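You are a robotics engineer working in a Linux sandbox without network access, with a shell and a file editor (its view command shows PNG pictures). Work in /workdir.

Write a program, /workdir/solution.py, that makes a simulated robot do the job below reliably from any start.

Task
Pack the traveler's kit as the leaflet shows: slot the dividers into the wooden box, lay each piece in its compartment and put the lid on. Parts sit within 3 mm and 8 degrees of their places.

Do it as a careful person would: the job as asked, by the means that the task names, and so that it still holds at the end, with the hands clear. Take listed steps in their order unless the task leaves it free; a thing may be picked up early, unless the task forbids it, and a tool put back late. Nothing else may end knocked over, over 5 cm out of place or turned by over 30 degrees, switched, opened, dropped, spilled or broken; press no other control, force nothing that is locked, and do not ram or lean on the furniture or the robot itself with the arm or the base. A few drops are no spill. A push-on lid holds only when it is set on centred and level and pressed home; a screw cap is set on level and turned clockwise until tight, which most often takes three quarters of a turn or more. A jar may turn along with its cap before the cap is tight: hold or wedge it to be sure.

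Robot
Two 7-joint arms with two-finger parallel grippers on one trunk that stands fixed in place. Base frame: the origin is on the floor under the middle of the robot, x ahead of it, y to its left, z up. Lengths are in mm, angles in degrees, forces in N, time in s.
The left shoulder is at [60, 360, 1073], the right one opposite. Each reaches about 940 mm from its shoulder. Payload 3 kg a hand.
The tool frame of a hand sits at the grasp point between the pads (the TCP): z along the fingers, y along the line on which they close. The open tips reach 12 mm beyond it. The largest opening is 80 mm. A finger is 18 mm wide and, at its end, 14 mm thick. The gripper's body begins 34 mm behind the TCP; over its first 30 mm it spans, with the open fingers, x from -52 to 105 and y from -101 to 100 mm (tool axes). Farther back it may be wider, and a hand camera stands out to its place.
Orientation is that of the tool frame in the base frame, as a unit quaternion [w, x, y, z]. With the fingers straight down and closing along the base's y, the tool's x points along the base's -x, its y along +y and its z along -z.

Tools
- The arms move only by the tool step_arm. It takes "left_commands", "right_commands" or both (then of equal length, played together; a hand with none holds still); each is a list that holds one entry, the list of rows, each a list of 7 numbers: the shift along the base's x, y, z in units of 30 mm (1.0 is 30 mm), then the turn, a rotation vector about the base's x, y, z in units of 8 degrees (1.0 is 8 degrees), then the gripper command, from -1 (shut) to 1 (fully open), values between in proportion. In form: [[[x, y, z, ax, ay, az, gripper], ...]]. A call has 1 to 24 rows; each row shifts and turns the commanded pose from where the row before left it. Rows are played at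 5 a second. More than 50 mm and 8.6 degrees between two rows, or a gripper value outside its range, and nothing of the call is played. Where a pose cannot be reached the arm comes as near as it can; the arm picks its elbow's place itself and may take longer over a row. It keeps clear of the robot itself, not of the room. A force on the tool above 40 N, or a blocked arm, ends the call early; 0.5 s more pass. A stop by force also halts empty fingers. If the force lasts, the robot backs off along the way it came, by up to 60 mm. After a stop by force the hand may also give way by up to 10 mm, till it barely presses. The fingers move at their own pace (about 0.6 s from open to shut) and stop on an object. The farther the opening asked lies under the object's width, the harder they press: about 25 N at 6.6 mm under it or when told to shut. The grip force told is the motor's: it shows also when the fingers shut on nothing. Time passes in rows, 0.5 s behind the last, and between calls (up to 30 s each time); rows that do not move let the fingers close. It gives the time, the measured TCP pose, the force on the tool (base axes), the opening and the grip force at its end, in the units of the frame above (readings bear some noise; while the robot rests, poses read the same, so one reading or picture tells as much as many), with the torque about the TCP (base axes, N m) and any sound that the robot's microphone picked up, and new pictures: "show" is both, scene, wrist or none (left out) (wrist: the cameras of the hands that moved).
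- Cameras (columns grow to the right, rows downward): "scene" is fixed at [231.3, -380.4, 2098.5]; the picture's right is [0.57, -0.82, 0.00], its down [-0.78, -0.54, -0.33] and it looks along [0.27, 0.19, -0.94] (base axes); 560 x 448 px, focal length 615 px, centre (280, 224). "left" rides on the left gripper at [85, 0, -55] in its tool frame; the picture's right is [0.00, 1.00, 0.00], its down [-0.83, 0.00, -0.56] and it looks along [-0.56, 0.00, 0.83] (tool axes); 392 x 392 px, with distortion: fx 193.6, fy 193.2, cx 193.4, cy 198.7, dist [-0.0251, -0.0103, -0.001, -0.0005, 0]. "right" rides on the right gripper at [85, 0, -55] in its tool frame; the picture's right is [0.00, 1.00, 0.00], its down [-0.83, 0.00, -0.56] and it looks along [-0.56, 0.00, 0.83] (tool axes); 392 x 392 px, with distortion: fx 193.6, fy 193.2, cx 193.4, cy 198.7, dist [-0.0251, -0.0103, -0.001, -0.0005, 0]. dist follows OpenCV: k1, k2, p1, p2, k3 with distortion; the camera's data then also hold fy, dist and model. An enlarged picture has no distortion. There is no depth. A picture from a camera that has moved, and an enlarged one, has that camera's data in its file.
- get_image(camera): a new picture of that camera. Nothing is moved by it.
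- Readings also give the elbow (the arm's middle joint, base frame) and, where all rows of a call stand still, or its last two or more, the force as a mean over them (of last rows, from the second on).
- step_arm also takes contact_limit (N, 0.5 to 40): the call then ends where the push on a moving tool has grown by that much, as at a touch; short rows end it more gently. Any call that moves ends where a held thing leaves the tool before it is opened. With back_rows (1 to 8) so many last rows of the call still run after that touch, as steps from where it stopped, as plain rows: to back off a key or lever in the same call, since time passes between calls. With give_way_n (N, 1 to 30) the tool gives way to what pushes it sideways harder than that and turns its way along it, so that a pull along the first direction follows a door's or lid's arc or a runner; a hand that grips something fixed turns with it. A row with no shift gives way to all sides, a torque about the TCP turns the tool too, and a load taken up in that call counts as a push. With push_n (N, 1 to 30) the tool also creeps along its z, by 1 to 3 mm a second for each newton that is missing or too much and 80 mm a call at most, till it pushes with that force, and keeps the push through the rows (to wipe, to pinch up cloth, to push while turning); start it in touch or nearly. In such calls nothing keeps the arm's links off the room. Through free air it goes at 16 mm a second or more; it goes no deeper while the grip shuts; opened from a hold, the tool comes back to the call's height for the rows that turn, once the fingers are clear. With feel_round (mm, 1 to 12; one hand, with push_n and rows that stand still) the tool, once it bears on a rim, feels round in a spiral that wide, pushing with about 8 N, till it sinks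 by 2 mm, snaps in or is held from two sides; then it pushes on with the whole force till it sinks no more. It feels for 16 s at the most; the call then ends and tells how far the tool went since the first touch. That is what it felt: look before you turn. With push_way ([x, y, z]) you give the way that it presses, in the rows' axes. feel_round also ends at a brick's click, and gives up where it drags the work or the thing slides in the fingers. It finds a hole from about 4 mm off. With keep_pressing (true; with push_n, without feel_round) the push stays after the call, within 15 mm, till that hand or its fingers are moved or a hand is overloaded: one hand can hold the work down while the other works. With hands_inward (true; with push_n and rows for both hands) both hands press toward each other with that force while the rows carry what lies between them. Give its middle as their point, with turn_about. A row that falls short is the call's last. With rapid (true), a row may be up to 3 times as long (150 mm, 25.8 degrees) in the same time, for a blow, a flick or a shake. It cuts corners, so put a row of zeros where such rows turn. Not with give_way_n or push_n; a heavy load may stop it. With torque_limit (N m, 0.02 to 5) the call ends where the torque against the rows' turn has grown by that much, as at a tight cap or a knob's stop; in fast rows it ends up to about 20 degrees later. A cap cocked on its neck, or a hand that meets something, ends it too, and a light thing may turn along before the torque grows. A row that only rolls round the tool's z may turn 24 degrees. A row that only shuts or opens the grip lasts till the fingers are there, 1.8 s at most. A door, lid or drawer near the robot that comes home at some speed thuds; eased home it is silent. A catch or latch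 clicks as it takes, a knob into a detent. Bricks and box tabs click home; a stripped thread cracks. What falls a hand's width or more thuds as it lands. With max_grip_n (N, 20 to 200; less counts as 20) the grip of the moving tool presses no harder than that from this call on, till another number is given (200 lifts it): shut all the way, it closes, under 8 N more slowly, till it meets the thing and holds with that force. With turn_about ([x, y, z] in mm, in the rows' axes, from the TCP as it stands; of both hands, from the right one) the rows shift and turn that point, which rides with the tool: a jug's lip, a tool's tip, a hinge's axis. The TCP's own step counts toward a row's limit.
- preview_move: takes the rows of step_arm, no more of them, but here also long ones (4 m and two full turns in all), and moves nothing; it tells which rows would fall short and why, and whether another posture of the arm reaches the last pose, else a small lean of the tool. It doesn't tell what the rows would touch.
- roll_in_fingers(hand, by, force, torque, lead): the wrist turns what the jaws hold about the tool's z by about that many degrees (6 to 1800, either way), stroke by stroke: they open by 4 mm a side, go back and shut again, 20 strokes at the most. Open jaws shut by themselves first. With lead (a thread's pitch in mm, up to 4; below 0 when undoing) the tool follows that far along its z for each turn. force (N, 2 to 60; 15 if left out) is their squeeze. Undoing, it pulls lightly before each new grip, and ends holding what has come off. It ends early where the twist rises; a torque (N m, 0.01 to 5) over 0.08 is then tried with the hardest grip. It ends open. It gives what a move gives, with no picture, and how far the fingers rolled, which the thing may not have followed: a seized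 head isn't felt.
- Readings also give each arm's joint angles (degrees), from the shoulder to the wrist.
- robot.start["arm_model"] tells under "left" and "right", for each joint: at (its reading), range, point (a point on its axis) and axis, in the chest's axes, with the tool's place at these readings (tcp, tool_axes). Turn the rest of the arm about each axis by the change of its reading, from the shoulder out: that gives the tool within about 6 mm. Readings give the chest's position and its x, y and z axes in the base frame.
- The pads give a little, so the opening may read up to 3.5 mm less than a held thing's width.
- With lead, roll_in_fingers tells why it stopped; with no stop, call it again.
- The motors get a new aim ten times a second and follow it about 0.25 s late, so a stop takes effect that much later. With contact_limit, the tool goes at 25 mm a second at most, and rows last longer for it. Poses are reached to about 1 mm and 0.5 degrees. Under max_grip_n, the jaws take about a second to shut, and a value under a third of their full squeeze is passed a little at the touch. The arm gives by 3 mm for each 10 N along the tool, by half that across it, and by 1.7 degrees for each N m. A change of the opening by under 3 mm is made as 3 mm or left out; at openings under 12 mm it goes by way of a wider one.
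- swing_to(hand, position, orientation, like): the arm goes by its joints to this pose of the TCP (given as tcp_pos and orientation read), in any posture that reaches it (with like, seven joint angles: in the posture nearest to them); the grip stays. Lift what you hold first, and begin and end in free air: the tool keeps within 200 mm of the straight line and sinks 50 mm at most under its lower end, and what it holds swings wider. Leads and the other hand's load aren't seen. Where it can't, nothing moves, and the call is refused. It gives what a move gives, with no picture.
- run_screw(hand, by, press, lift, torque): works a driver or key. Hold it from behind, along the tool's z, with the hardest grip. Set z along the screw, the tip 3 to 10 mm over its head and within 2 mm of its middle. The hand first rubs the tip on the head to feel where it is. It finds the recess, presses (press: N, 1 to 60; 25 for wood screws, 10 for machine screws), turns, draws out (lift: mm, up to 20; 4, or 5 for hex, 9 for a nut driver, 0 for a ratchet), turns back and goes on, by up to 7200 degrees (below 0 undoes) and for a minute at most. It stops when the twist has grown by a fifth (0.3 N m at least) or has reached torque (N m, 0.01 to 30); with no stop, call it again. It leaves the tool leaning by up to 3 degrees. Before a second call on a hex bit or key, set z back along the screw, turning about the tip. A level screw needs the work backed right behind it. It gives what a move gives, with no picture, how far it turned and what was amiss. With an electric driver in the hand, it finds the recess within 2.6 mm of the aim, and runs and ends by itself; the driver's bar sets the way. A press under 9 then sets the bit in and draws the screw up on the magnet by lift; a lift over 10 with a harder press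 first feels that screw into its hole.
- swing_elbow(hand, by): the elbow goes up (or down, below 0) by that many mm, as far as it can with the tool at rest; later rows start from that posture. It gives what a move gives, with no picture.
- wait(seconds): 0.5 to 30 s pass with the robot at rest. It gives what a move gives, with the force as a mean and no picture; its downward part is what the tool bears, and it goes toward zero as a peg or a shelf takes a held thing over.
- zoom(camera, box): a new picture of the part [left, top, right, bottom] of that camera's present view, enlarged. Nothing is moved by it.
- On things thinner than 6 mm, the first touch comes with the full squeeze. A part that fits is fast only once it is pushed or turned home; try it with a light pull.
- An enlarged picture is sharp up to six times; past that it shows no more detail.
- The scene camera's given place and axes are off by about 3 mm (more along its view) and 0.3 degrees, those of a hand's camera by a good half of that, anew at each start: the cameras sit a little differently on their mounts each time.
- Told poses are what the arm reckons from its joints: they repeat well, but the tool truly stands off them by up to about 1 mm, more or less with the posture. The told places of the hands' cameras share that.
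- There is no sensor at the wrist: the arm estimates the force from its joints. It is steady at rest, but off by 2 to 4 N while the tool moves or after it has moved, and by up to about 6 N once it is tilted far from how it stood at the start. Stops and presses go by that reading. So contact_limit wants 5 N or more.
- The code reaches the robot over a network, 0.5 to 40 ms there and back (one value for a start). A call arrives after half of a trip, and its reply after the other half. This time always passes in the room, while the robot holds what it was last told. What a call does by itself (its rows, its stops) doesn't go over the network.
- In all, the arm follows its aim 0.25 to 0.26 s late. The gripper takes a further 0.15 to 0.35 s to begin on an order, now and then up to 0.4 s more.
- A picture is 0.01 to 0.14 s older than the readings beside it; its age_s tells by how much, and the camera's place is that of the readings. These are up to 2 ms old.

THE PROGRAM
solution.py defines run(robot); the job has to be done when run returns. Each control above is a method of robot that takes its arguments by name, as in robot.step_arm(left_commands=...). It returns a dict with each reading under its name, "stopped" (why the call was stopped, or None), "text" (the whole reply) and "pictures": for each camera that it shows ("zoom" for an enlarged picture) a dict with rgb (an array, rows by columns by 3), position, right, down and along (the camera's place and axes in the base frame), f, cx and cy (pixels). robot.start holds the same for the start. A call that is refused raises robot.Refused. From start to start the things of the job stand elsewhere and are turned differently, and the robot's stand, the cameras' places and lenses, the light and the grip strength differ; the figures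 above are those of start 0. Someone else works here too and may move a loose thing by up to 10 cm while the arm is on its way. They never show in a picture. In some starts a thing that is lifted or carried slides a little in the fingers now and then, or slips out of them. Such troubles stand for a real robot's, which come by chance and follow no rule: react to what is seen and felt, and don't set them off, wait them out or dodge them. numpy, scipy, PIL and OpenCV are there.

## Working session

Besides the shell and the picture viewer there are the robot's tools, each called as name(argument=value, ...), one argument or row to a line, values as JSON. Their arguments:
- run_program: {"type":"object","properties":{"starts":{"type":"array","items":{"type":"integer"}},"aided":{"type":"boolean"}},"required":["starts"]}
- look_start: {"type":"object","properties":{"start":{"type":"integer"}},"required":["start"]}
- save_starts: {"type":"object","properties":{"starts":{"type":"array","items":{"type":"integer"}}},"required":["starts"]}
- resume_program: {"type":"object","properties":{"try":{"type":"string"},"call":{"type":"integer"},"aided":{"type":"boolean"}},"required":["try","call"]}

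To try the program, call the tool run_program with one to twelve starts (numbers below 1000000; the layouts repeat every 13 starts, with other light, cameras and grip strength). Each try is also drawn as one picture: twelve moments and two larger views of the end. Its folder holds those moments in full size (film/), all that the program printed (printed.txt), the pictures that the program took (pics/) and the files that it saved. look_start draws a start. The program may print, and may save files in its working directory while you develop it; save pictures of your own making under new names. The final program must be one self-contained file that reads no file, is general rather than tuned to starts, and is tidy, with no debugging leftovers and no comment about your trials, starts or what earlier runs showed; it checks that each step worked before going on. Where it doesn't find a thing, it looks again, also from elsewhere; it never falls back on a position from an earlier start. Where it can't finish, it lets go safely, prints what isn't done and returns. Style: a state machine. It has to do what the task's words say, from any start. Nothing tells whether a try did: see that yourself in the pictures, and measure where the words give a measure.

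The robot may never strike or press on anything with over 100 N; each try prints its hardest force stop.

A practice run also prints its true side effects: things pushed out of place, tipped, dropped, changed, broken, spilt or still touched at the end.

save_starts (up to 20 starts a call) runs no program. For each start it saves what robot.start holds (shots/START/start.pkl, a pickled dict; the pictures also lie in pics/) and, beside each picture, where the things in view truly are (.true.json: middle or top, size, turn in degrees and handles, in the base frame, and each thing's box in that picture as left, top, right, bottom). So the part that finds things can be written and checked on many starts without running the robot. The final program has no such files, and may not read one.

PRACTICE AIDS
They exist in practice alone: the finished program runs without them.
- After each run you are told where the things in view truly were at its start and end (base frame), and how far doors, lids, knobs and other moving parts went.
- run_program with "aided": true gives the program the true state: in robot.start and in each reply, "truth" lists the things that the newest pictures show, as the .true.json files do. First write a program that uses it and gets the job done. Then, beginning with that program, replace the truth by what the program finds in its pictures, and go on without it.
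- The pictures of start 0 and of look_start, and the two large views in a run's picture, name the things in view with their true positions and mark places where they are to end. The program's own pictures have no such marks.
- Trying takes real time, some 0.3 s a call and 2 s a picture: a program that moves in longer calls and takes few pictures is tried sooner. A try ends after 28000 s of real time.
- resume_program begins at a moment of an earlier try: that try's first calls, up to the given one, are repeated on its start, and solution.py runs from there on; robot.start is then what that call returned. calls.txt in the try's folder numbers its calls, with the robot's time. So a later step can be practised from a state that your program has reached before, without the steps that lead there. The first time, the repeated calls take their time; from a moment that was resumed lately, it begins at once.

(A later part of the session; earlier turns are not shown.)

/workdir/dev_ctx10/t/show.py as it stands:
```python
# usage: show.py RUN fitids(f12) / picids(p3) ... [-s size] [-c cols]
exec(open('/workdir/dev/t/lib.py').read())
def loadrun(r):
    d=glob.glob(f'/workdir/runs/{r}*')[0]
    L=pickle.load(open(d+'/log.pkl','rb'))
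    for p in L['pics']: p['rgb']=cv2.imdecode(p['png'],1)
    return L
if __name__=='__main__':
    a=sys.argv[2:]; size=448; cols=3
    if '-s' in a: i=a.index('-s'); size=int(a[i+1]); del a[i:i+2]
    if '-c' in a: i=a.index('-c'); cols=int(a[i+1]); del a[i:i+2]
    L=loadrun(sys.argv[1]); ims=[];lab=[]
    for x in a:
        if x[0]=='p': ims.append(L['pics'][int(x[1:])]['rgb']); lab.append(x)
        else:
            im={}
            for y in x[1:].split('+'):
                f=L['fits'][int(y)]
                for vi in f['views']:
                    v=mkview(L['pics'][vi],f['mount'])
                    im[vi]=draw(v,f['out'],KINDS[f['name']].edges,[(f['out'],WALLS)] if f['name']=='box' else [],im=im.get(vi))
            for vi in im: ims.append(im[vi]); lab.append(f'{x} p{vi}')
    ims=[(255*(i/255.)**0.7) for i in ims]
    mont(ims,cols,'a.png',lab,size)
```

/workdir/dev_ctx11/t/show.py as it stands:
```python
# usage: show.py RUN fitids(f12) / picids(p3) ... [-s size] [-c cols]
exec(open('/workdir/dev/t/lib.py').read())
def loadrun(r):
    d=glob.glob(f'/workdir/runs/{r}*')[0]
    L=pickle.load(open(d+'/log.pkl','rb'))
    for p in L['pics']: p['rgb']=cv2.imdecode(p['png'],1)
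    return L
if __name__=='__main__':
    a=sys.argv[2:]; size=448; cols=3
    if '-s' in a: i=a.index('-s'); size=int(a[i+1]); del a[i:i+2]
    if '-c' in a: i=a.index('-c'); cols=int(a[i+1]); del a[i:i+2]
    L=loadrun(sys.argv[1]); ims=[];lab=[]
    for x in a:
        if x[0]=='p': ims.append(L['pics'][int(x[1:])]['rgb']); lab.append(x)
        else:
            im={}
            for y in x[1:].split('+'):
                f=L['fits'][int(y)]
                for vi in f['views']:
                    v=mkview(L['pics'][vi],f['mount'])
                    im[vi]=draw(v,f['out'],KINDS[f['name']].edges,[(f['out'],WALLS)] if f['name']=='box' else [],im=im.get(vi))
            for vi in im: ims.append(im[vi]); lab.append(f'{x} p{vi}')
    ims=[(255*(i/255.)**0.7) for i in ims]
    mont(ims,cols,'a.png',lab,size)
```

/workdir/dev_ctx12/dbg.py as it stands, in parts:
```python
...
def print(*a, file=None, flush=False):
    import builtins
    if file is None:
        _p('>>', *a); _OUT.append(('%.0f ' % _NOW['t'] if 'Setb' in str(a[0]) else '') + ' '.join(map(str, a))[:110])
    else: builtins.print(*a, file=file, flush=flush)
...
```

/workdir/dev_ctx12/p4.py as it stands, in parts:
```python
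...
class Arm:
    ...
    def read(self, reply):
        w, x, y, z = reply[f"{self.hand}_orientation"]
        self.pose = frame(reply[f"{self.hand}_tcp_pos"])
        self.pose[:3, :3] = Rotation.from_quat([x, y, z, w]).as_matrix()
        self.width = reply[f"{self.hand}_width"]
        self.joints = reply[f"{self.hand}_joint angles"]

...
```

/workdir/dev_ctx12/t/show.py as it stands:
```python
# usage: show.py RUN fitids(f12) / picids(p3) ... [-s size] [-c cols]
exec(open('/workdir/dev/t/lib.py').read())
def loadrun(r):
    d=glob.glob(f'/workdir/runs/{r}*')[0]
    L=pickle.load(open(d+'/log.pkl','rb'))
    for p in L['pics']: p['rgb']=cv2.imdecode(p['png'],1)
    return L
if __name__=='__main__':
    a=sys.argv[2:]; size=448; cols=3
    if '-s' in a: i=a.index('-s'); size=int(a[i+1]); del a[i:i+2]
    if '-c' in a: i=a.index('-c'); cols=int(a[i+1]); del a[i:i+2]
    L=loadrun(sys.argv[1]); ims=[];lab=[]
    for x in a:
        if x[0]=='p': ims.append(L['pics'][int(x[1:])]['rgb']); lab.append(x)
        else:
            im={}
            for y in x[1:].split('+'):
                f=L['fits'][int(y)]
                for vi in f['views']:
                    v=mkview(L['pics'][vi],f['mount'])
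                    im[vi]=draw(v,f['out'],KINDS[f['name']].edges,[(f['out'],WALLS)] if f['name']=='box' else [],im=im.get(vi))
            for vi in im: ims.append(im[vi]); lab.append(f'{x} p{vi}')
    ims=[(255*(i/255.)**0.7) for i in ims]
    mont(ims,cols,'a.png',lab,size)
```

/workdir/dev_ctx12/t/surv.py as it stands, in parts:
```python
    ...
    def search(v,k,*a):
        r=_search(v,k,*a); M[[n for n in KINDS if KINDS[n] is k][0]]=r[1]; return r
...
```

```bash
cd /workdir && python3 dev/t/show.py 053_start137 f113 f114 f116 p99 p117 p122 -s 360 -c 3; cat dev/p3.py
```

```text
# --------------------------------------------------------------------------------- planning

SHOULDERS = {"left": np.array([60.0, 360.0, 1073.0]), "right": np.array([60.0, -360.0, 1073.0])}
UPPER_ARM, FOREARM, ELBOW_CRANK = 326.5, 392.5, 12.1
WRIST_OFFSET, HAND_LENGTH = 88.0, 207.0
WRIST_MIDDLE, WRIST_RANGE = {"left": 45.0, "right": -45.0}, 164.0
FINGERS_DOWN = np.diag([-1.0, 1.0, -1.0])
TIP, PAD = 12.0, 5.0
WALL_GAP = 20.0  # between the table and the wall on its right
EASY_LEAN = 18.0  # close in, a stronger lean straightens the wrist, which then rolls freely

HOLDS = {  # how far the fingertips reach down from a thing's top, and how far over its place it is let go
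    "bee tin": (9, 10), "tree tin": (9, 10), "teal tape": (7, 6), "red tape": (8, 1),
    "stamp box": (6, 9), "pink tickets": (6, 9), "manila tags": (6, 12), "key": (7, 5),
    **{name: (11, 0) for name in DIVIDERS},
}


def upright(x, y, z, yaw):
    pose = frame((x, y, z), yaw)
    pose[:3, :3] = pose[:3, :3] @ FINGERS_DOWN
    return pose


def tool_poses(tips, yaws, tilts=0.0):
    """Poses with the pads over the tips and their lowest edge at that height; tilt is about the closing line."""
    yaws, tilts, _ = np.broadcast_arrays(np.atleast_1d(yaws), tilts, np.atleast_2d(tips)[:, 0])
    tools = np.tile(np.eye(4), (len(yaws), 1, 1))
    turns = Rotation.from_euler("ZY", np.column_stack([yaws, -tilts]), degrees=True)
    tools[:, :3, :3] = turns.as_matrix() @ FINGERS_DOWN
    tools[:, :3, 3] = tips - PAD * tools[:, :3, 2] * [1, 1, 0]
    tools[:, 2, 3] += -TIP * tools[:, 2, 2] + 9 * np.abs(tools[:, 2, 0])
    return tools


def twist_of(tools):
    """How far the tools are turned about the vertical, whatever their lean."""
    return np.degrees(np.arctan2(-tools[..., 1, 0] - tools[..., 0, 1], tools[..., 1, 1] - tools[..., 0, 0]))


def swing_of(tool):
    """The tool's lean as a level rotation vector."""
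    return unit(np.cross(tool[:3, 2], UP)) * lean_of(tool)


def eased(tool, lean):
    """The pose set more upright, so that it leans by no more than that."""
    tool = tool.copy()
    tool[:3, :3] = rotation_matrix(-unit(swing_of(tool)) * max(lean_of(tool) - lean, 0)) @ tool[:3, :3]
    return tool


def winding(hand, tools):
    """About how far the last joint is turned from the middle of its range."""
    return wrap(bearing(hand, tools[..., :3, 3]) - twist_of(tools) - WRIST_MIDDLE[hand])


def wrist_of(hand, tools):
    """The wrist, with the elbow up: its centre, its turn from the middle of its range, its roll and its bend."""
    axis = tools[..., :3, 2]
    flange = tools[..., :3, 3] - HAND_LENGTH * axis - SHOULDERS[hand]
    forearm = unit(flange * [1, 1, 0])
    for share in (1, 0.6, 0.6, 0.6, 0):
        out = unit(forearm - (forearm * axis).sum(-1, keepdims=True) * axis)
        centre = flange - WRIST_OFFSET * out
        far = np.linalg.norm(centre, axis=-1, keepdims=True)
        droop = np.arccos(np.clip((far ** 2 + FOREARM ** 2 - UPPER_ARM ** 2) / (2 * far * FOREARM), -1, 1))
        slope = np.arcsin(centre[..., 2:] / far) - droop - np.radians(ELBOW_CRANK)
        ahead = unit(centre * [1, 1, 0])
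        forearm = forearm + share * (ahead * np.cos(slope) + UP * np.sin(slope) - forearm)
    turn = np.degrees(np.arctan2((out * tools[..., :3, 1]).sum(-1), -(out * tools[..., :3, 0]).sum(-1)))
    roll = np.degrees(np.arccos(np.clip((np.cross(axis, out) * np.cross(ahead, UP)).sum(-1), -1, 1)))
    bend = np.degrees(np.arctan2((forearm * out).sum(-1), (forearm * axis).sum(-1)))
    return centre + SHOULDERS[hand], wrap(turn - WRIST_MIDDLE[hand]), roll, bend


def strain(hand, tools, spare=0.0):
    """How hard the poses are for the arm: 0 where they are easy, infinite where they are out of its range."""
    centre, turn, roll, bend = wrist_of(hand, tools)
    slack = UPPER_ARM + FOREARM - np.linalg.norm(centre - SHOULDERS[hand], axis=-1)
    play = np.where(np.abs(winding(hand, tools)) < 170, WRIST_RANGE - np.abs(turn), 0)
    cost = np.maximum(1 - slack / 15, 0) + np.maximum(1 - play / 60, 0) + np.maximum(1 - bend / 15, 0) + roll / 100
    return np.where((slack > 1 + spare) & (play > 10 + spare + roll / 3) & (roll < 50), cost, np.inf)


def hand_points(opening):
    """Points on the surface of the hand, in the tool frame."""
    def shell(x, y, z):
        points = grid(span(*x, 6), span(*y, 6), span(*z, 6))
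        return points[np.isin(points[:, 0], x) | np.isin(points[:, 1], y) | (points[:, 2] == z[1])]

    finger = grid(span(-9, 9, 4.5), span(0, 1, 0.34), span(-34, TIP, 4))
    finger[:, 1] = opening / 2 + finger[:, 1] * (14.3 + 0.6 * np.maximum(-3.7 - finger[:, 2], 0))
    link = [at_height(disc(96), z) for z in (-110, -150, -210)]
    return np.vstack([finger, finger * [1, -1, 1], shell((-22, 22), (-101, 101), (-76, -34)),
                      shell((-52, -22), (-16, 16), (-80, -44)), shell((22, 108), (-22, 22), (-80, -45)),
                      grid([-30, 30], [-98, 98], [-90, -110]), grid([-25, 25], [-95], [-110, -150]), *link])


def clear(relief, hand, tools, opening, stride=1):
    """Which poses keep the hand and the wrist above the relief; with a stride it is only a quick first check."""
    def above(points):
        return (points[..., 2] > relief[cells_of(points)]).all(-1)

    points = hand_points(opening)[::stride] @ tools[:, :3, :3].transpose(0, 2, 1) + tools[:, None, :3, 3]
    centre, _, _, bend = wrist_of(hand, tools)
    radii = np.where(bend[:, None] < 11, (62, 170, 62), 62)  # a straight wrist may roll far out to the side
    return above(points) & above(centre[:, None] + radii[:, None] * unit(grid([-1, 0, 1], [-1, 0, 1], [-1, 0])))


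@dataclass
class Move:
    """One way to move a thing: where the tool takes it and where it leaves it."""
    hand: str
    take: np.ndarray
    leave: np.ndarray
    opening: float
    cost: float


class World:
    """Where the things were last seen, and what the arms can do with them from there."""

    def __init__(self, poses, borders):
        self.poses = poses
        points = cell_points(TABLE)
        past = {side: apply(inverse(pose), points)[:, 0].reshape(SHAPE) for side, pose in borders.items()}
        self.inset = -np.max(list(past.values()), axis=0)
        self.wall = borders["right"][1, 3] - WALL_GAP
        leaflet = np.clip(1.5 * (past["far"] + 4), 0, 300)
        self.room = np.float32(TABLE + 1 + leaflet + 999 * (past["right"] > WALL_GAP - 5))

    def having(self, **poses):
        """A copy in which some things stand elsewhere, or with None are gone."""
        other = copy.copy(self)
        other.poses = {name: pose for name, pose in {**self.poses, **poses}.items() if pose is not None}
        return other

    def without(self, *names):
        return self.having(**dict.fromkeys(names))

    def place(self, name):
        return self.poses["box"] @ PLACES[name]

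    def relief(self, margin):
        """For each cell, the height that the hand has to keep above."""
        solids = []
        for name, pose in self.poses.items():
            for x, y, length, width, bottom, top in KINDS[name].blocks:
                grown = length + 2 * margin, width + 2 * margin
                outline = disc(grown[0]) if KINDS[name].round else oblong(*grown, x, y)
                corners = apply(pose, np.vstack([at_height(outline, bottom), at_height(outline, top)]))
                solids.append((corners[:, 2].max() + 2, cv2.convexHull(np.float32(corners[:, :2]))[:, 0]))
        relief = np.zeros(SHAPE, np.float32)
        for top, outline in sorted(solids, key=lambda solid: solid[0]):
            paint(relief, outline, top)
        return np.maximum(relief, self.room)

    def effort(self, hand, tools, opening, spare=0.0):
        """The strain of the poses, raised where the hand passes close to something and infinite where it hits."""
        cost = strain(hand, tools, spare)
        hard, soft = self.relief(2.5 + spare / 2), self.relief(7)
        for relief, stride, penalty in ((hard, 23, np.inf), (hard, 1, np.inf), (soft, 1, 0.7)):
            open_ones = np.flatnonzero(np.isfinite(cost))
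            cost[open_ones[~clear(relief, hand, tools[open_ones], opening, stride)]] += penalty
        return cost

    def passable(self, tools, start, goal, opening):
        """From which of the poses the right hand can go along with a thing, all the way from start to goal."""
        stops = between(start, goal, int(np.linalg.norm((goal - start)[:3, 3]) / 8) + 3) @ inverse(start)
        on_way = (stops @ tools[:, None]).reshape(-1, 4, 4)
        return clear(self.relief(2.5), "right", on_way, opening).reshape(-1, len(stops)).all(1)

    def packing(self, name, spare=(0.0, 0.0), giver=None):
        """The best way to take a thing straight to its place in the box, or None.

        spare is for each end of the way; giver is the pose of the other hand, if that holds the thing.
        """
        if lies_flat(self.poses[name]):
            return self.pinching(name)
        holds, opening = packing_holds(name)
        takes = np.vstack([self.poses[name] @ frame(yaw=yaw) @ holds for yaw in own_turns(name)])
        leaves = np.tile(self.place(name) @ holds, (len(takes) // len(holds), 1, 1))
        under = [LIES_ON[name]] if name in LIES_ON and inside(self.poses["box"], self.poses[name]) else []
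        ground = self.poses[name][2, 3] + max(KINDS[name].size[2] - 6.5, 0) if under else TABLE
        takes[:, 2, 3] += np.maximum(ground + 1.2 - lowest_tip(takes), 0)
        moves = []
        for hand in hands_for(name):
            cost = self.without(*self.poses).effort(hand, leaves, opening, spare[1]) + np.abs(takes[:, 2, 0]) * 5
            if name == "lid":  # best not turned end for end, and held with the camera over the far long side
                cost += 2 * (leaves[:, :3, 1] @ self.place(name)[:3, 1]) ** 2
                cost += 3 * (np.abs(wrap(twist_of(leaves) - twist_of(takes))) > 90)
                cost += 4 * (leaves[:, :3, 0] @ heading(bearing(hand, self.place(name)[:3, 3])) < 0.3)
            if giver is not None:
                cost[np.linalg.norm(takes[:, :2, 3] - giver[:2, 3], axis=1) < 65] = np.inf
            open_ones = np.isfinite(cost)
            cost[open_ones] += self.without(name, *under).effort(hand, takes[open_ones], opening, spare[0])
            best = cost.argmin()
            moves += [Move(hand, takes[best], leaves[best], opening, cost[best])] * bool(np.isfinite(cost[best]))
        return min(moves, key=lambda move: move.cost, default=None)

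    def pinching(self, name):
        """The best way for the left hand to take a flat divider by its edges, near one end, or None."""
        pose, opening = self.poses[name], 31
        face = frame(apply(pose, (0, 0, 11)), yaw_of(pose), -np.degrees(np.arcsin(pose[2, 0])))
        insets = (0, 5, 10, 25, 40, 55) if name == "long divider" else (0, 5, 10)  # the rest is for the other hand
        ends, yaws, tilts, insets, heights = grid((0, 180), (0, 180), (0, 15, 30), insets, (-4, -2, 0, 1)).T
        tips = heading(ends) * (KINDS[name].size[0] / 2 - insets[:, None]) + heights[:, None] * UP
        takes = face @ tool_poses(tips, ends + yaws, np.where(yaws, tilts, -tilts))  # leaning away from its middle
        cost = self.without(name).effort("left", takes, opening) + tilts / 15 + heights / 3
        cost += np.maximum(10 - insets, 0) / 8 + insets / 80
        take = shifted(takes[cost.argmin()], -2 * UP)  # so that the tips brush what it lies on
        return Move("left", take, take, opening, cost.min()) if np.isfinite(cost.min()) else None

    def fetching(self, name, spare=0.0):
        """The ways to take a piece off the table, however awkward, as (cost, tool, opening, twist), best first.

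        twist is how far the closing jaws will turn the piece.
        """
        kind, pose, ways = KINDS[name], self.poses[name], []
        length, width, height = kind.size
        if kind.round:
            sides = [(np.arange(0, 360, 10), 0, length + 10, (-5, 0, 5))]
        elif name == "key":
            sides = [(np.array([0, 180]), 0, 22, (-8, 0, 8))]
        else:
            sides = [(turn + np.array([0, 180]), twist,
                      across / np.cos(np.radians(twist)) + 18 * np.tan(np.radians(abs(twist))) + 10,
                      span(-along / 2 + 11, along / 2 - 11, 12) if twist == 0 else (-5, 0, 5))
                     for turn, along, across in ((0, length, width), (90, width, length))
                     for twist in (0, -12, 12, -24, 24, -36, 36)]
        others = self.without(name)
        relief = others.relief(2.5)
        for turns, twist, opening, offsets in sides:
            if opening > 80:
                continue
            turn, tilt, offset, depth = grid(turns + twist, np.arange(-45, 46, 3), offsets, (0, 4)).T
            tip = max(pose[2, 3] + height - 13, TABLE + 2.5) if name != "key" else max(pose[2, 3] - 2, TABLE + 1.2)
            tips = at_height(pose[:2, 3] + offset[:, None] * heading(yaw_of(pose) + turn)[:, :2], tip)
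            tips[:, 2] += depth * (name != "key")
            tools = tool_poses(tips, yaw_of(pose) + turn, tilt)
            cost = np.abs(tilt) / 12 + np.abs(offset) / (6 if kind.round else 20) + depth / 8 + abs(twist) / 12
            cost += strain("right", tools, spare)
            chosen = cheapest(cost, len(cost))
            chosen = chosen[clear(relief, "right", tools[chosen], opening, 23)][:500]
            cost = cost[chosen] + others.effort("right", tools[chosen], opening, spare)
            ways += [(c, tool, opening, twist) for c, tool in zip(cost, tools[chosen]) if np.isfinite(c)]
        return sorted(ways, key=lambda way: way[0])

    def staging(self, name, later=None):
        """A way to move a piece to a free spot from which it can be packed, or None.

        later is the box's pose to come, whose way there has to stay free.
        """
        ways = self.fetching(name)
        if not ways:
            return None
        cost, take, opening, twist = ways[0]
        squared = self.poses[name] @ frame(yaw=twist)
        leave = eased(take, max(EASY_LEAN, lean_of(take) - 24))  # the piece then comes down edge first
        lowest = min(corners_of(name, leave @ inverse(take) @ squared)[:, 2].min(), lowest_tip(leave) - 1.5)
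        grasp = inverse(frame((*squared[:2, 3], lowest), yaw_of(squared))) @ leave
        others = self.without(name)
        then = others if later is None else others.having(box=later)
        free = np.uint8((others.relief(0) < TABLE + 2) & (self.inset > 0))
        for pose in [] if later is None else between(self.poses["box"], later):
            paint(free, footprint("box", pose), 0)
        room = cv2.distanceTransform(free, cv2.DIST_L2, 5)[::5, ::5].ravel() * CELL - KINDS[name].size[0] / 2
        spots = cell_points(TABLE).reshape(*SHAPE, 3)[::5, ::5].reshape(-1, 3)
        far = np.linalg.norm(spots[:, :2] - SHOULDERS["right"][:2], axis=1)
        merit = np.minimum(room, 45) - 0.05 * np.linalg.norm(spots - self.poses[name][:3, 3], axis=1)
        merit[(room < 14) | (far > 785) | (far < 570 + 7 * lean_of(leave)) | (spots[:, 1] > 0)] = -np.inf
        for _ in range(90):
            spot = spots[merit.argmax()]
            if not np.isfinite(merit.max()):
                break
            merit[np.linalg.norm(spots - spot, axis=1) < 20] = -np.inf
            turns = np.array([0, -15, 15, -30, 30] + ([] if lean_of(take) > 10 else [-60, 60, -90, 90, -135, 135]))
            turns = turns + bearing("right", spot) - bearing("right", take[:3, 3])
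            poses = np.array([frame(spot, yaw_of(squared) + turn) for turn in turns])
            leaves = poses @ grasp
            costs = others.effort("right", leaves, opening, 3) + np.arange(len(turns)) * 0.05
            for i in np.argsort(costs)[:4]:
                if np.isfinite(costs[i]) and then.having(**{name: poses[i]}).packing(name, (5, 0)):
                    return Move("right", take, leaves[i], opening, cost + costs[i])
        return None

    def dragging(self, name, goals, finger=0):
        """The best way to draw a piece by its top, with the fingertips, to one of the goals, or None.

        With finger 1 or -1 only that one presses on it, and the hand stays off to the side.
        """
        pose = self.poses[name]
        astride = name == LIES_ON["key"] and inside(self.poses["box"], self.poses.get("key", frame()))
        others = self.without(name, *["key"] * astride)
        opening = 60 if finger else 20 if astride or "tin" in name else 14
        tips = finger * (opening / 2 + np.array([0, 14])) if finger else (-21, 21)
        yaws = np.arange(0, 360, 180 if astride else 15)
        ways = (0, -45, -90, -135) if pose[1, 3] < self.wall + 70 else (0,)  # outwards, or round towards the wall
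        leads = (0,) if finger and "tape" in name else (0, 4, 8)  # one finger on a ring's wall would tip it up
        yaws, tilts, ways, leads = grid(yaws, np.arange(0, 41, 5), ways, leads).T
        takes = tool_poses((0, 0, 0), yaw_of(pose) + yaws)
        outwards = tilts[:, None] * heading(bearing("right", pose[:3, 3]) + ways - 90)
        takes[:, :3, :3] = rotation_matrix(outwards) @ takes[:, :3, :3]
        corners = grid([-9, 9], tips, [TIP]) @ takes[:, :3, :3].transpose(0, 2, 1)
        lowest = corners[..., 2:] < corners[..., 2:].min(1, keepdims=True) + 1
        takes[:, :3, 3] = apply(pose, (0, 0, KINDS[name].size[2])) - (corners * lowest).sum(1) / lowest.sum(1)
        takes[:, :3, 3] += leads[:, None] * unit((goals[0] - pose)[:3, 3] * (1, 1, 0))  # towards the open
        cost = tilts / 12 + leads / 4 + others.effort("right", takes, opening)
        takes, cost = takes[np.isfinite(cost)], cost[np.isfinite(cost)]
        for goal in goals if len(takes) else ():
            halfway, leaves = (at @ inverse(pose) @ takes for at in between(pose, goal, 3)[1:])
            total = cost + sum(others.effort("right", tools, opening) for tools in (halfway, leaves)) / 2
            total[np.abs(winding("right", takes) - winding("right", leaves)) > 190] = np.inf
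            chosen = cheapest(total, 30)
            for best in chosen[others.passable(takes[chosen], pose, goal, opening)]:
                return Move("right", takes[best], leaves[best], opening, total[best])
        return None

    def pulling(self, name):
        """A way to draw a piece that the jaws can't get round out into the open, or None."""
        pose = self.poses[name]
        taken = (self.without(name).relief(3) > TABLE + 2) | (self.inset < 0)
        room = cv2.distanceTransform(np.uint8(~taken), cv2.DIST_L2, 5) * CELL
        ranked, outline = [], apply(pose, rim(KINDS[name].outline(1), 0, 5)[:, :3])
        for length, way in grid((30, 45, 70, 100, 140), np.arange(0, 360, 10)):
            goal = shifted(pose, length * heading(way))
            ahead = outline + np.linspace(0, length, 8)[1:, None, None] * heading(way)
            far = reach_to(goal)
            if not taken[cells_of(ahead)].any() and far < max(reach_to(pose) - 15, 780):
                space = min(room[cells_of(goal[:2, 3])], 80) + min(goal[1, 3] - self.wall, 140)
                ranked.append((length / 3 + max(far - 780, 0) - space, length, goal))
        ranked.sort(key=lambda entry: entry[0])
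        goals = [goal for i, (_, length, goal) in enumerate(ranked) if sum(e[1] == length for e in ranked[:i]) < 3]
        moves = (self.dragging(name, goals, finger) for finger in (0, 1, -1) if goals)
        return next(filter(None, moves), None)

    def blocker(self, name):
        """A loose piece that has to go before this thing can be moved, or None."""
        box, place = self.poses["box"], self.poses[name][:3, 3]
        loose = [other for other in PIECES
                 if other != name and other in self.poses and not inside(box, self.poses[other])]
        loose.sort(key=lambda other: np.linalg.norm(self.poses[other][:3, 3] - place) + 200 * (other == "key"))
        for count in range(1, len(loose) + 1):
            then = self.without(*loose[:count])
            if then.packing(name) or name in PIECES and (then.staging if then.fetching(name) else then.pulling)(name):
                return next((other for other in loose[count - 1::-1] if self.fetching(other)), None)
        return None

    def sliding(self, goal):
        """The best way to pull the box by a wall to the goal, or None."""
        box = self.poses["box"]
        spots = [(x, 70.5 * side, 0) for x in (-80, -40, 0, 40, 80) for side in (-1, 1)]
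        spots += [(115.5 * side, y, 90) for y in (-35, 0, 35) for side in (-1, 1)]
        spots = np.vstack([spots, spots + np.array([0, 0, 180])])
        holds = tool_poses(at_height(spots[:, :2], RIM - 11), spots[:, 2])
        takes, leaves = box @ holds, goal @ holds
        pull = unit(leaves[:, :2, 3] - takes[:, :2, 3])
        arm = takes[:, :2, 3] - box[:2, 3]
        cost = np.abs(arm[:, 0] * pull[:, 1] - arm[:, 1] * pull[:, 0]) / 60 + np.linalg.norm(arm, axis=1) / 100
        cost += self.without("box").effort("right", takes, 24) + self.without("box").effort("right", leaves, 24)
        cost[np.abs(winding("right", takes) - winding("right", leaves)) > 120] = np.inf
        best = cost.argmin()
        return Move("right", takes[best], leaves[best], 24, cost[best]) if np.isfinite(cost[best]) else None

    def peephole(self, hand, over, held):
        """A pose of the hand, near the one over the box, from which its camera sees the box past the held lid."""
        box, edges = self.poses["box"], rim(KINDS["box"].outline(), RIM, 4)
        points, tangents = apply(box, edges[:, :3]), edges[:, 3:6] @ box[:3, :3].T

        def merit(tool):
            corners = corners_of("lid", tool @ held)
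            grazes = (corners[:, 2] < self.room[cells_of(corners)] + 15).any()
            if grazes or np.isinf(self.effort(hand, tool[None], KNOB, 3)):
                return -1
            rays = points - apply(tool, CAMERA_PLACE)  # an edge tells most where it is near and seen from above
            sharpness = 100 * unit(rays)[:, 2] / np.linalg.norm(np.cross(tangents, rays), axis=1)
            seen = in_sight(tool, points, [(tool @ held, KINDS["lid"].blocks)])
            return min(*((seen * sharpness ** 2) @ np.abs(edges[:, 3:5])), 2)

        ways = grid((110, 150), bearing(hand, over[:3, 3]) + np.array([180, 150, 210, 120, 240, 90, 270]))
        return max((shifted(over, length * heading(way)) for length, way in ways), key=merit)

    def serves(self, names, spare=0.0):
        """Whether, with the box where it is, each of these things can be got to its place."""
        return (all(self.packing(name, (spare, spare)) for name in names if name not in PIECES)
                and not self.hindered(names, spare))

    def hindered(self, names, spare=0.0):
        """The pieces among these that can't be taken or can't be laid in, whatever other pieces are cleared away."""
        def able(name):
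            laying = strain("right", self.place(name) @ packing_holds(name)[0], spare).min()
            alone = self.without(*(other for other in PIECES if other != name))
            return np.isfinite(laying) and (alone.packing(name) or alone.fetching(name) or alone.pulling(name))
        return [name for name in names if name in PIECES and not able(name)]

    def box_goal(self, names, wanted=None):
        """Where to pull the box so that it serves these things, with the pieces to clear away first, or None.

        There it also leaves the hand room to fetch the wanted piece.
        """
        box = self.poses["box"]
        steps = grid(np.arange(-152, 81, 8), np.arange(-140, 141, 10), np.arange(-45, 46, 5))
        goals = np.tile(box, (len(steps), 1, 1))
        goals[:, :3, :3] = Rotation.from_euler("z", steps[:, 2], degrees=True).as_matrix() @ box[:3, :3]
        goals[:, :2, 3] += steps[:, :2]
        way = np.linalg.norm(steps[:, :2], axis=1)
        cost = way / 100 + np.abs(steps[:, 2]) / 50 + 0.5 * (way > 47) + 0.5 * (np.abs(steps[:, 2]) > 27)
        for name in names:
            holds = packing_holds(name)[0]
            starts = np.array([self.poses[name] @ frame(yaw=yaw) @ holds for yaw in own_turns(name)])
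            open_ones = np.flatnonzero(np.isfinite(cost))
            least = np.full(len(open_ones), np.inf)
            for hand in hands_for(name):
                for hold in holds[np.isfinite(strain(hand, starts)).any(0) | (name in PIECES)]:
                    leaves = goals[open_ones] @ (PLACES[name] @ hold)
                    least = np.minimum(least, strain(hand, leaves, 5) + 5 * abs(hold[2, 0]))
            cost[open_ones] += least * (0.5 if name == "lid" else 0.15)
        steps, goals, cost = (array[np.isfinite(cost)] for array in (steps, goals, cost))
        corners = goals[:, None, :3, :3] @ at_height(KINDS["box"].outline(), 0)[..., None]
        cost[self.inset[cells_of(corners[..., 0] + goals[:, None, :3, 3])].min(1) < 12] = np.inf
        in_way = {name: swept(box, steps, name, pose) for name, pose in self.poses.items()
                  if name != "box" and not inside(box, pose)}
        for name, hit in in_way.items():
            cost[hit] += 1.5 if name in PIECES and name != "key" and self.fetching(name) else np.inf
        for _, take, opening, _ in self.without("box").fetching(wanted)[:1] if wanted else []:
            hand = apply(take, hand_points(opening))
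            cost[gap(box, steps, hand[hand[:, 2] < TABLE + RIM + 3]) < 7] = np.inf
        for _ in range(60):
            if not len(cost) or not np.isfinite(cost.min()):
                break
            best = cost.argmin()
            cleared = [name for name, hit in in_way.items() if hit[best]]
            then = self.having(box=goals[best], **dict.fromkeys(cleared))
            rest = [name for name in names if name not in cleared]
            if all(then.packing(name, (3, 3)) for name in rest if name not in PIECES):
                stuck = then.hindered(rest, 3)
                movable = "key" not in stuck and all(self.fetching(name) for name in stuck)
                if movable and self.without(*cleared).sliding(goals[best]):
                    return goals[best], cleared + stuck
            cost[(np.abs(steps - steps[best]) < (9, 11, 6)).all(1)] = np.inf
        return None


def cheapest(costs, count):
    """The indices of so many of the finite costs at most, the lowest first."""
    return np.argsort(costs)[:min(np.isfinite(costs).sum(), count)]


def bearing(hand, points):
    way = points - SHOULDERS[hand]
    return np.degrees(np.arctan2(way[..., 1], way[..., 0]))


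def reach_to(pose):
    return float(np.linalg.norm(pose[:2, 3] - SHOULDERS["right"][:2]))


def lowest_tip(tools):
    return tools[..., 2, 3] + TIP * tools[..., 2, 2] - 9 * np.abs(tools[..., 2, 0])


def inside(box, pose):
    return bool((np.abs(apply(inverse(box), pose[:3, 3])[:2]) < (118, 73)).all())


def between(start, end, count=6):
    turn = wrap(yaw_of(end) - yaw_of(start))
    return [frame(start[:3, 3] + share * (end[:3, 3] - start[:3, 3]), yaw_of(start) + share * turn)
            for share in np.linspace(0, 1, count)]


def gap(box, steps, points):
    """For each step (x, y, turn) of the box, how far it then is from the nearest of the points."""
    way = heading(yaw_of(box) + steps[:, 2])
    x, y = (points[:, :2] - box[:2, 3] - steps[:, None, :2]).transpose(2, 0, 1)
    along, across = x * way[:, :1] + y * way[:, 1:2], y * way[:, :1] - x * way[:, 1:2]
    return np.maximum(np.abs(along) - 118.5, np.abs(across) - 73.5).min(1)


def swept(box, steps, name, pose):
    """For each step of the box, whether it comes too close to that thing on its way."""
    points = np.vstack([apply(pose, rim(KINDS[name].outline(), 0, 8)[:, :3])[:, :2], footprint(name, pose)[:4]])
    least = min(8.0, gap(box, np.zeros((1, 3)), points)[0] - 1.5)
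    return np.any([gap(box, steps * share, points) < least for share in (0.15, 0.3, 0.5, 0.75, 1)], axis=0)


def hands_for(name):
    return ("left", "right") if name == "lid" else ("right",)


def own_turns(name):
    """The turns that leave a thing looking the same."""
    if "tape" in name:
        return np.arange(0, 360, 15)
    return (0, 180) if "short" in name or name == "lid" else (0,)


def packing_holds(name):
    """The tool poses, in a thing's own frame, with which it can be set into the box, and the opening for them."""
    length, width, height = KINDS[name].size
    if name == "lid":
        yaws, tilts = grid(np.arange(0, 360, 10), (-16, -22, -28, -34)).T  # so the camera sees past it
        return tool_poses((0, 0, KNOB_TOP - 16), yaws, tilts), KNOB + 16
    tip = height - HOLDS[name][0]
    if name in DIVIDERS:
        yaws, tilts = grid((0, 180), (0, -6, 6, -12, -18)).T
        return tool_poses(heading(yaws) * (86 - length / 2) + (0, 0, tip), yaws, tilts), 16
    if KINDS[name].round:
        return tool_poses((0, 0, tip), (45, 135, 225, 315)), length + 10
    return tool_poses((1 if name == "key" else 0, 0, tip), (0, 180)), 14 if name == "key" else width + 10
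```

View /workdir/view/a.png

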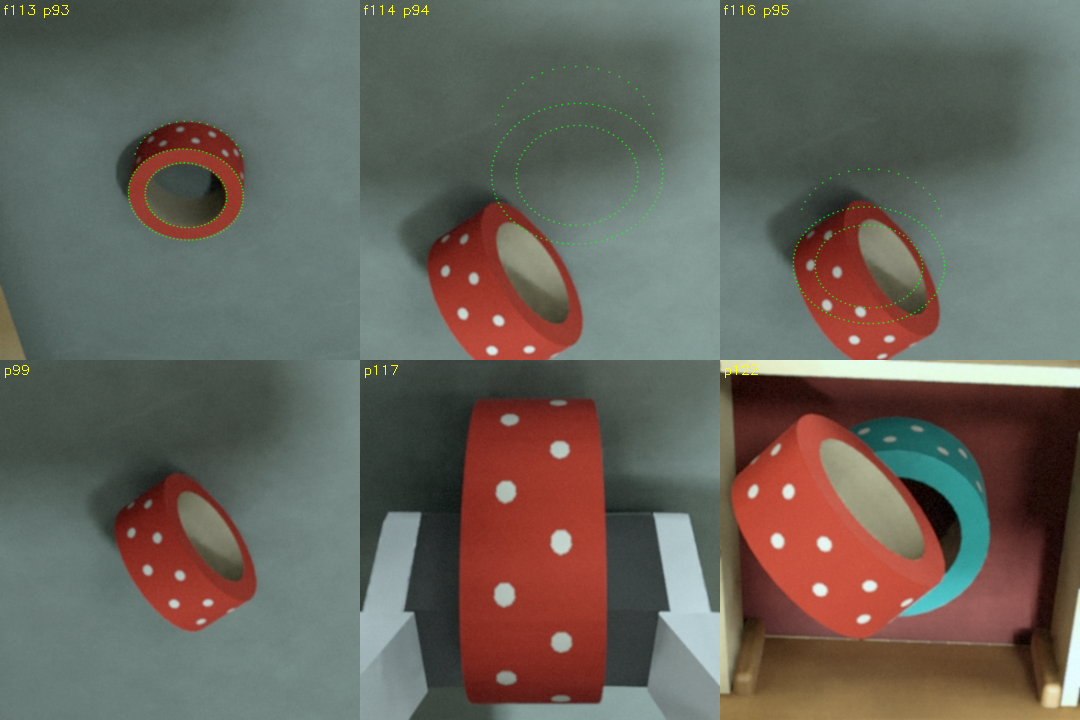

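```bash
cd /workdir && cat dev/p1.py; python3 - <<'E'
import glob,re
# all drags of tapes outside the box, with outcome
for f in sorted(glob.glob('runs/0[2-5]*/log.txt')):
    L=open(f).read().split('\n')
    for i,l in enumerate(L):
        if 'STATE drag' in l and 'tape' in l and 'plan_clearing' in L[i-1]:
            seg=[]
            for m in L[i+1:i+60]:
                seg.append(m)
                if 'ident' in m and 'tape' in m: break
            push=[m for m in seg if 'push_n' in m]
            con=[m for m in seg if 'contact_limit' in m]
            if not push: print(f.split('/')[1],'no push'); continue
            g=lambda m: re.search(r'(\[.*?\]) yaw ([-\d.]+) lean ([-\d.]+) w ([\d.]+)',m).groups()
            print(f.split('/')[1],l.split('drag')[1],g(con[-1]),g(push[-1])[0],re.sub(r'.*(q\d\.\d+).*moved (\[.*?\]).*?(tilt.*|$)',r'\1 \2 \3',seg[-1])[:60])
E
```

```text
# ------------------------------------------------------------------------------- the things

def rim(outline, z, step, side=1, face=1):
    """Edge points round an outline, as rows of point, tangent and the normals of the two faces there.

    side is 1 for an outer wall and -1 for an inner one; face is 1 for a top edge and -1 for a foot.
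    """
    legs = np.roll(outline, -1, axis=0) - outline
    ends = np.concatenate([[0], np.cumsum(np.linalg.norm(legs, axis=1))])
    if len(outline) == 4:
        way = np.concatenate([np.linspace(a, b, 2 * max(int((b - a) / step), 4) + 1)[1::2]
                              for a, b in zip(ends, ends[1:])])
    else:
        way = np.arange(step / 2, ends[-1], step)
    leg = np.searchsorted(ends, way) - 1
    tangents = unit(legs[leg])
    points = outline[leg] + tangents * (way - ends[leg])[:, None]
    return np.hstack([at_height(points, z), at_height(tangents, 0),
                      at_height(side * tangents[:, ::-1] * [1, -1], 0), at_height(0 * points, face)])


def prism(outline, height, step):
    """The edges of a body that stands on this outline."""
    edges = [rim(outline, height, step), rim(outline, 0, 2 * step, face=-1)]
    if len(outline) == 4:
        edges += [[[x, y, z, *UP, np.sign(x), 0, 0, 0, np.sign(y), 0]]
                  for x, y in outline for z in np.linspace(2, height - 2, 6)]
    return np.vstack(edges)


def block(length, width, top, x=0.0, y=0.0, bottom=0.0):
    return x, y, length, width, bottom, top


@dataclass
class Kind:
    """What a thing looks like.

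    patches: (outline, colour, weight) in the plane at the height face; each is painted over those before.
    turn: the turn after which the patches repeat, 0 for a round thing.
    marks: lines of points across a detail that tells one end from the other.
    golden: whether it glints, so that its edges are told by their yellow alone.
    """
    size: tuple
    edges: np.ndarray
    face: float
    patches: list
    turn: float = 180.0
    round: bool = False
    blocks: list = None
    marks: list = ()
    golden: bool = False

    def __post_init__(self):
        self.blocks = self.blocks or [block(*self.size)]

    def outline(self, margin=0.0):
        length, width = self.size[0] + 2 * margin, self.size[1] + 2 * margin
        return disc(length) if self.round else oblong(length, width)


def flat_piece(size, colour, edges=(), patches=(), marks=()):
    outline = oblong(*size[:2])
    return Kind(size, np.vstack([prism(outline, size[2], 1.5), *edges]), size[2],
                [(oblong(size[0] + 18, size[1] + 18), colour, -1), (outline, colour, 1), *patches], marks=marks)


def tape(colour):
    edges = np.vstack([prism(disc(35.2), 15, 1.2), rim(disc(25), 15, 1.2, side=-1)])
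    patches = [(disc(52), colour, -1), (disc(35), colour, 1.2), (disc(22), colour, -0.4)]
    return Kind((35, 35, 15), edges, 15, patches, turn=0, round=True)


SEAL = np.interp(np.arange(360), np.arange(0, 360, 6), [  # a wax seal's radius, degree by degree
    174, 174, 173, 170, 168, 166, 165, 164, 164, 164, 164, 164, 163, 162, 161, 161, 161, 162, 163, 166,
    168, 170, 171, 171, 169, 167, 163, 160, 157, 155, 156, 162, 170, 177, 179, 174, 169, 166, 164, 164,
    164, 164, 165, 166, 167, 168, 167, 167, 165, 163, 160, 158, 157, 157, 158, 161, 164, 168, 171, 173,
], period=360) / 10


def tin(colour):
    seal = heading(np.arange(0, 360, 6))[:, :2] * SEAL[::6, None]
    edges = np.vstack([prism(disc(39.7), 12.5, 1.5), rim(seal, 14, 0.8)])
    return Kind((40, 40, 16), edges, 14, [(disc(50), colour, -1.3), (disc(32), colour, 1)], turn=0, round=True)


def divider(length, notches=()):
    patches = [(oblong(length + 14, 20), "wood", -1), (oblong(length, 5), "wood", 1)]
    return Kind((length, 3, 22), prism(oblong(length, 3), 22, 1.5), 22, patches,
                marks=[grid(span(x - 5, x + 5, 0.4), [0], [22]) for x in notches])


def key():
    bow = disc(1) * [15.4, 18] + [30.1, 0]
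    hole = disc(1)[::-1] * [9.2, 12.2] + [30.1, 0]
    shaft, bit = rim(oblong(49, 3.9, -13.4), 2.2, 1.2), rim(oblong(6.8, 5.8, -31.1, -4.9), 4, 1)
    edges = np.vstack([shaft[shaft[:, 6] < 0.5], bit[bit[:, 7] < 0.5], rim(bow, 2.2, 1), rim(hole, 2.2, 1)])
    patches = [(oblong(92, 30), "wood", -1), (oblong(76, 5), "wood", 1), (bow, "wood", 1), (hole, "wood", -1)]
    return Kind((76, 18, 4.5), edges, 2.2, patches, turn=360, golden=True,
                blocks=[block(76, 5, 4.5), block(16, 19, 4, 30.1), block(8, 7, 4.5, -31, -5)])


FLOOR, RIB_TOP, RIM, LIP = 5.0, 26.0, 40.0, 6.0
CROSS_SLOTS = (-45.0, 24.0)
WALLS = [block(237, 6, RIM, 0, 70.5), block(237, 6, RIM, 0, -70.5),
         block(6, 147, RIM, 115.5), block(6, 147, RIM, -115.5)]
RIBS = [block(12, 5, RIB_TOP, x, y) for x in CROSS_SLOTS for y in (-65, 65)]
RIBS += [block(5, 12, RIB_TOP, x) for x in (-110, 110)]
KNOB, KNOB_TOP = 22.0, 32.0

KINDS = {
    "box": Kind((237, 147, RIM),
                np.vstack([rim(oblong(237, 147), RIM, 4), rim(oblong(225, 135), RIM, 4, side=-1),
                           rim(oblong(225, 135), FLOOR, 7, side=-1, face=-1), rim(oblong(237, 147), 0, 7, face=-1)]),
                20, [(oblong(275, 185), "red", -1), (oblong(222, 132), "red", 1.4)],
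                blocks=[*WALLS, *RIBS, block(237, 147, FLOOR)],
                marks=[grid(span(x - 8, x + 8, 0.5), [y], [RIB_TOP]) for x in CROSS_SLOTS for y in (-64.5, 64.5)]),
    "lid": Kind((237, 147, 11), np.vstack([rim(oblong(237, 147), 11, 4), rim(oblong(214, 124), 11, 4)]),
                11, [(oblong(262, 172), "wood", -0.5), (oblong(237, 147), "wood", 1), (oblong(214, 124), "wood", -0.5),
                     (oblong(214, 124), "white", 0.5)],
                blocks=[block(237, 147, 11), block(KNOB, KNOB, KNOB_TOP)]),
    "divider rest": Kind((110, 100, 12),
                         np.vstack([rim(oblong(110, 100), 4, 3), rim(oblong(12, 100, -40), 12, 3),
                                    rim(oblong(12, 100, 40), 12, 3)]),
                         8, [(oblong(140, 130), "wood", -1), (oblong(110, 100), "wood", 1.2)],
                         blocks=[block(110, 100, 4), block(12, 100, 12, -40), block(12, 100, 12, 40)]),
    "key rest": Kind((70, 32, 11),
                     np.vstack([rim(oblong(70, 32), 3, 2), rim(oblong(8, 31, -27), 11, 2),
                                rim(oblong(8, 31, 27), 11, 2)]),
                     7, [(oblong(92, 52), "wood", -1), (oblong(70, 32), "wood", 1)],
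                     blocks=[block(70, 32, 3), block(8, 32, 11, -27), block(8, 32, 11, 27)]),
    "long divider": divider(224, CROSS_SLOTS),
    "first short divider": divider(134),
    "second short divider": divider(134),
    "bee tin": tin("wood"),
    "tree tin": tin("green"),
    "teal tape": tape("teal"),
    "stamp box": flat_piece((46, 33, 15.7), "blue", [rim(oblong(19.1, 25.1, x), 16, 2) for x in (-10.6, 10.6)],
                            [(oblong(39, 24), "blue", -0.3)]),
    "pink tickets": flat_piece((63.6, 31.6, 16), "pink", marks=[grid([x], span(-8, 8, 0.4), [16]) for x in (-24, -23)]),
    "manila tags": flat_piece((70, 35, 14.7), "yellow", marks=[grid([-27], span(-7, 7, 0.4), [15])]),
    "red tape": tape("red"),
    "key": key(),
}

PLACES = {  # in the box's frame, in the leaflet's order
    "long divider": frame((0, 0, FLOOR)),
    "first short divider": frame((CROSS_SLOTS[0], 0, FLOOR), 90),
    "second short divider": frame((CROSS_SLOTS[1], 0, FLOOR), 90),
    "bee tin": frame((-79.5, 34.5, FLOOR)),
    "tree tin": frame((-79.5, -34.5, FLOOR)),
    "teal tape": frame((-10.5, 34.5, FLOOR)),
    "stamp box": frame((-10.5, -34.5, FLOOR)),
    "pink tickets": frame((69, 34.5, FLOOR)),
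    "manila tags": frame((69, -34.5, FLOOR)),
    "red tape": frame((-10.5, 34.5, FLOOR + 15)),
    "key": frame((69, -34.5, FLOOR + 14.7)),
    "lid": frame((0, 0, RIM - LIP)),
}
DIVIDERS = list(PLACES)[:3]
PIECES = list(PLACES)[3:-1]
NOTCHES = {name: [(x, 17) for x in CROSS_SLOTS] if name == "long divider" else [(0, 5)] for name in DIVIDERS}
LIES_ON = {"red tape": "teal tape", "key": "manila tags"}



def lies_flat(pose):
    """Whether a divider at this pose lies or leans on a face rather than standing on its edge."""
    return abs(pose[2, 1]) > 0.5


def upper_face(pose):
    """The middle of a flat divider's upper face, in its own frame and with z pointing out of it."""
    return frame((0, 1.5 * np.sign(pose[2, 1]), 11), roll=-90 * np.sign(pose[2, 1]))
028_start45  red tape ('[914.9, -144.8, 762.3]', '-177.1', '35.2', '59.6') [900.1, -183.7, 761.1] q0.99 [2.5 7.3 0. ] tilt 0
031_start66  teal tape ('[909.9, -122.2, 769.9]', '-165.1', '35.0', '13.6') [832.9, -58.2, 766.3] q0.17 [-2.7  1.3  0. ] tilt 0
032_start66  teal tape ('[909.5, -124.3, 770.0]', '-164.8', '34.8', '13.6') [834.5, -61.7, 770.3] q0.24 [-6.6  4.5  0. ] tilt 0
032_start72  red tape ('[933.3, -433.5, 771.6]', '-13.7', '30.0', '13.8') [874.2, -400.3, 768.6] q0.25 [0.6 7.8 0. ] tilt 0
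034_start1002  teal tape ('[909.1, -121.3, 769.4]', '-165.0', '34.9', '13.5') [843.1, -97.9, 758.1] q0.07 [-0.5 -1.   0. ] tilt 0
037_start1002  teal tape ('[918.6, -156.6, 769.5]', '-165.1', '35.0', '59.7') [894.2, -142.7, 765.4] q0.13 [-5.2  2.8  0. ] tilt 0
037_start1002  teal tape ('[902.8, -118.5, 769.5]', '-165.1', '29.9', '14.5') [878.6, -104.6, 769.1] q0.99 [-2.5  0.6  0. ] tilt 0
038_start105  teal tape ('[902.6, -90.1, 764.1]', '-165.0', '35.2', '59.7') [902.2, -90.5, 763.5] q0.99 [ 0.9 -1.7  0. ] tilt 0
038_start105  teal tape ('[902.9, -92.2, 763.4]', '-164.8', '35.0', '59.7') [902.9, -92.4, 763.1] q0.98 [ 1.5 -2.   0. ] tilt 0
038_start105  teal tape ('[903.0, -94.0, 762.6]', '-164.7', '34.8', '59.7') [902.8, -94.6, 762.6] q0.98 [ 0.8 -2.6  0. ] tilt 0
038_start105  teal tape ('[904.1, -96.8, 763.0]', '-164.9', '35.2', '59.7') [903.8, -96.4, 761.3] q0.98 [ 1.  -3.4  0. ] tilt 0
038_start105  teal tape ('[904.8, -99.9, 762.7]', '-165.2', '35.0', '59.7') [904.3, -100.0, 762.1] q0.99 [ 1.2 -2.   0. ] tilt 0
038_start105  teal tape ('[905.6, -101.8, 762.7]', '-165.1', '35.0', '59.7') [905.8, -101.9, 762.3] q0.98 [ 0.9 -2.2  0. ] tilt 0
038_start105  teal tape ('[906.4, -104.4, 762.3]', '-165.1', '35.2', '59.7') [905.9, -104.1, 761.9] q0.98 [ 1.4 -3.3  0. ] tilt 0
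038_start105  teal tape ('[907.0, -107.1, 762.9]', '-165.1', '35.0', '59.7') [906.3, -107.5, 761.9] q0.98 [ 1.4 -2.3  0. ] tilt 0
038_start105  teal tape ('[926.0, -184.8, 770.3]', '-164.9', '34.8', '59.7') [917.9, -228.2, 759.6] q0.38 [1.6 4.6 0. ] tilt 90
038_start105 no push
053_start137  red tape ('[934.0, -435.2, 772.0]', '-13.8', '29.9', '14.0') [873.8, -400.5, 757.8] q0.06 [-8.1  8.2  0. ] tilt 90
```

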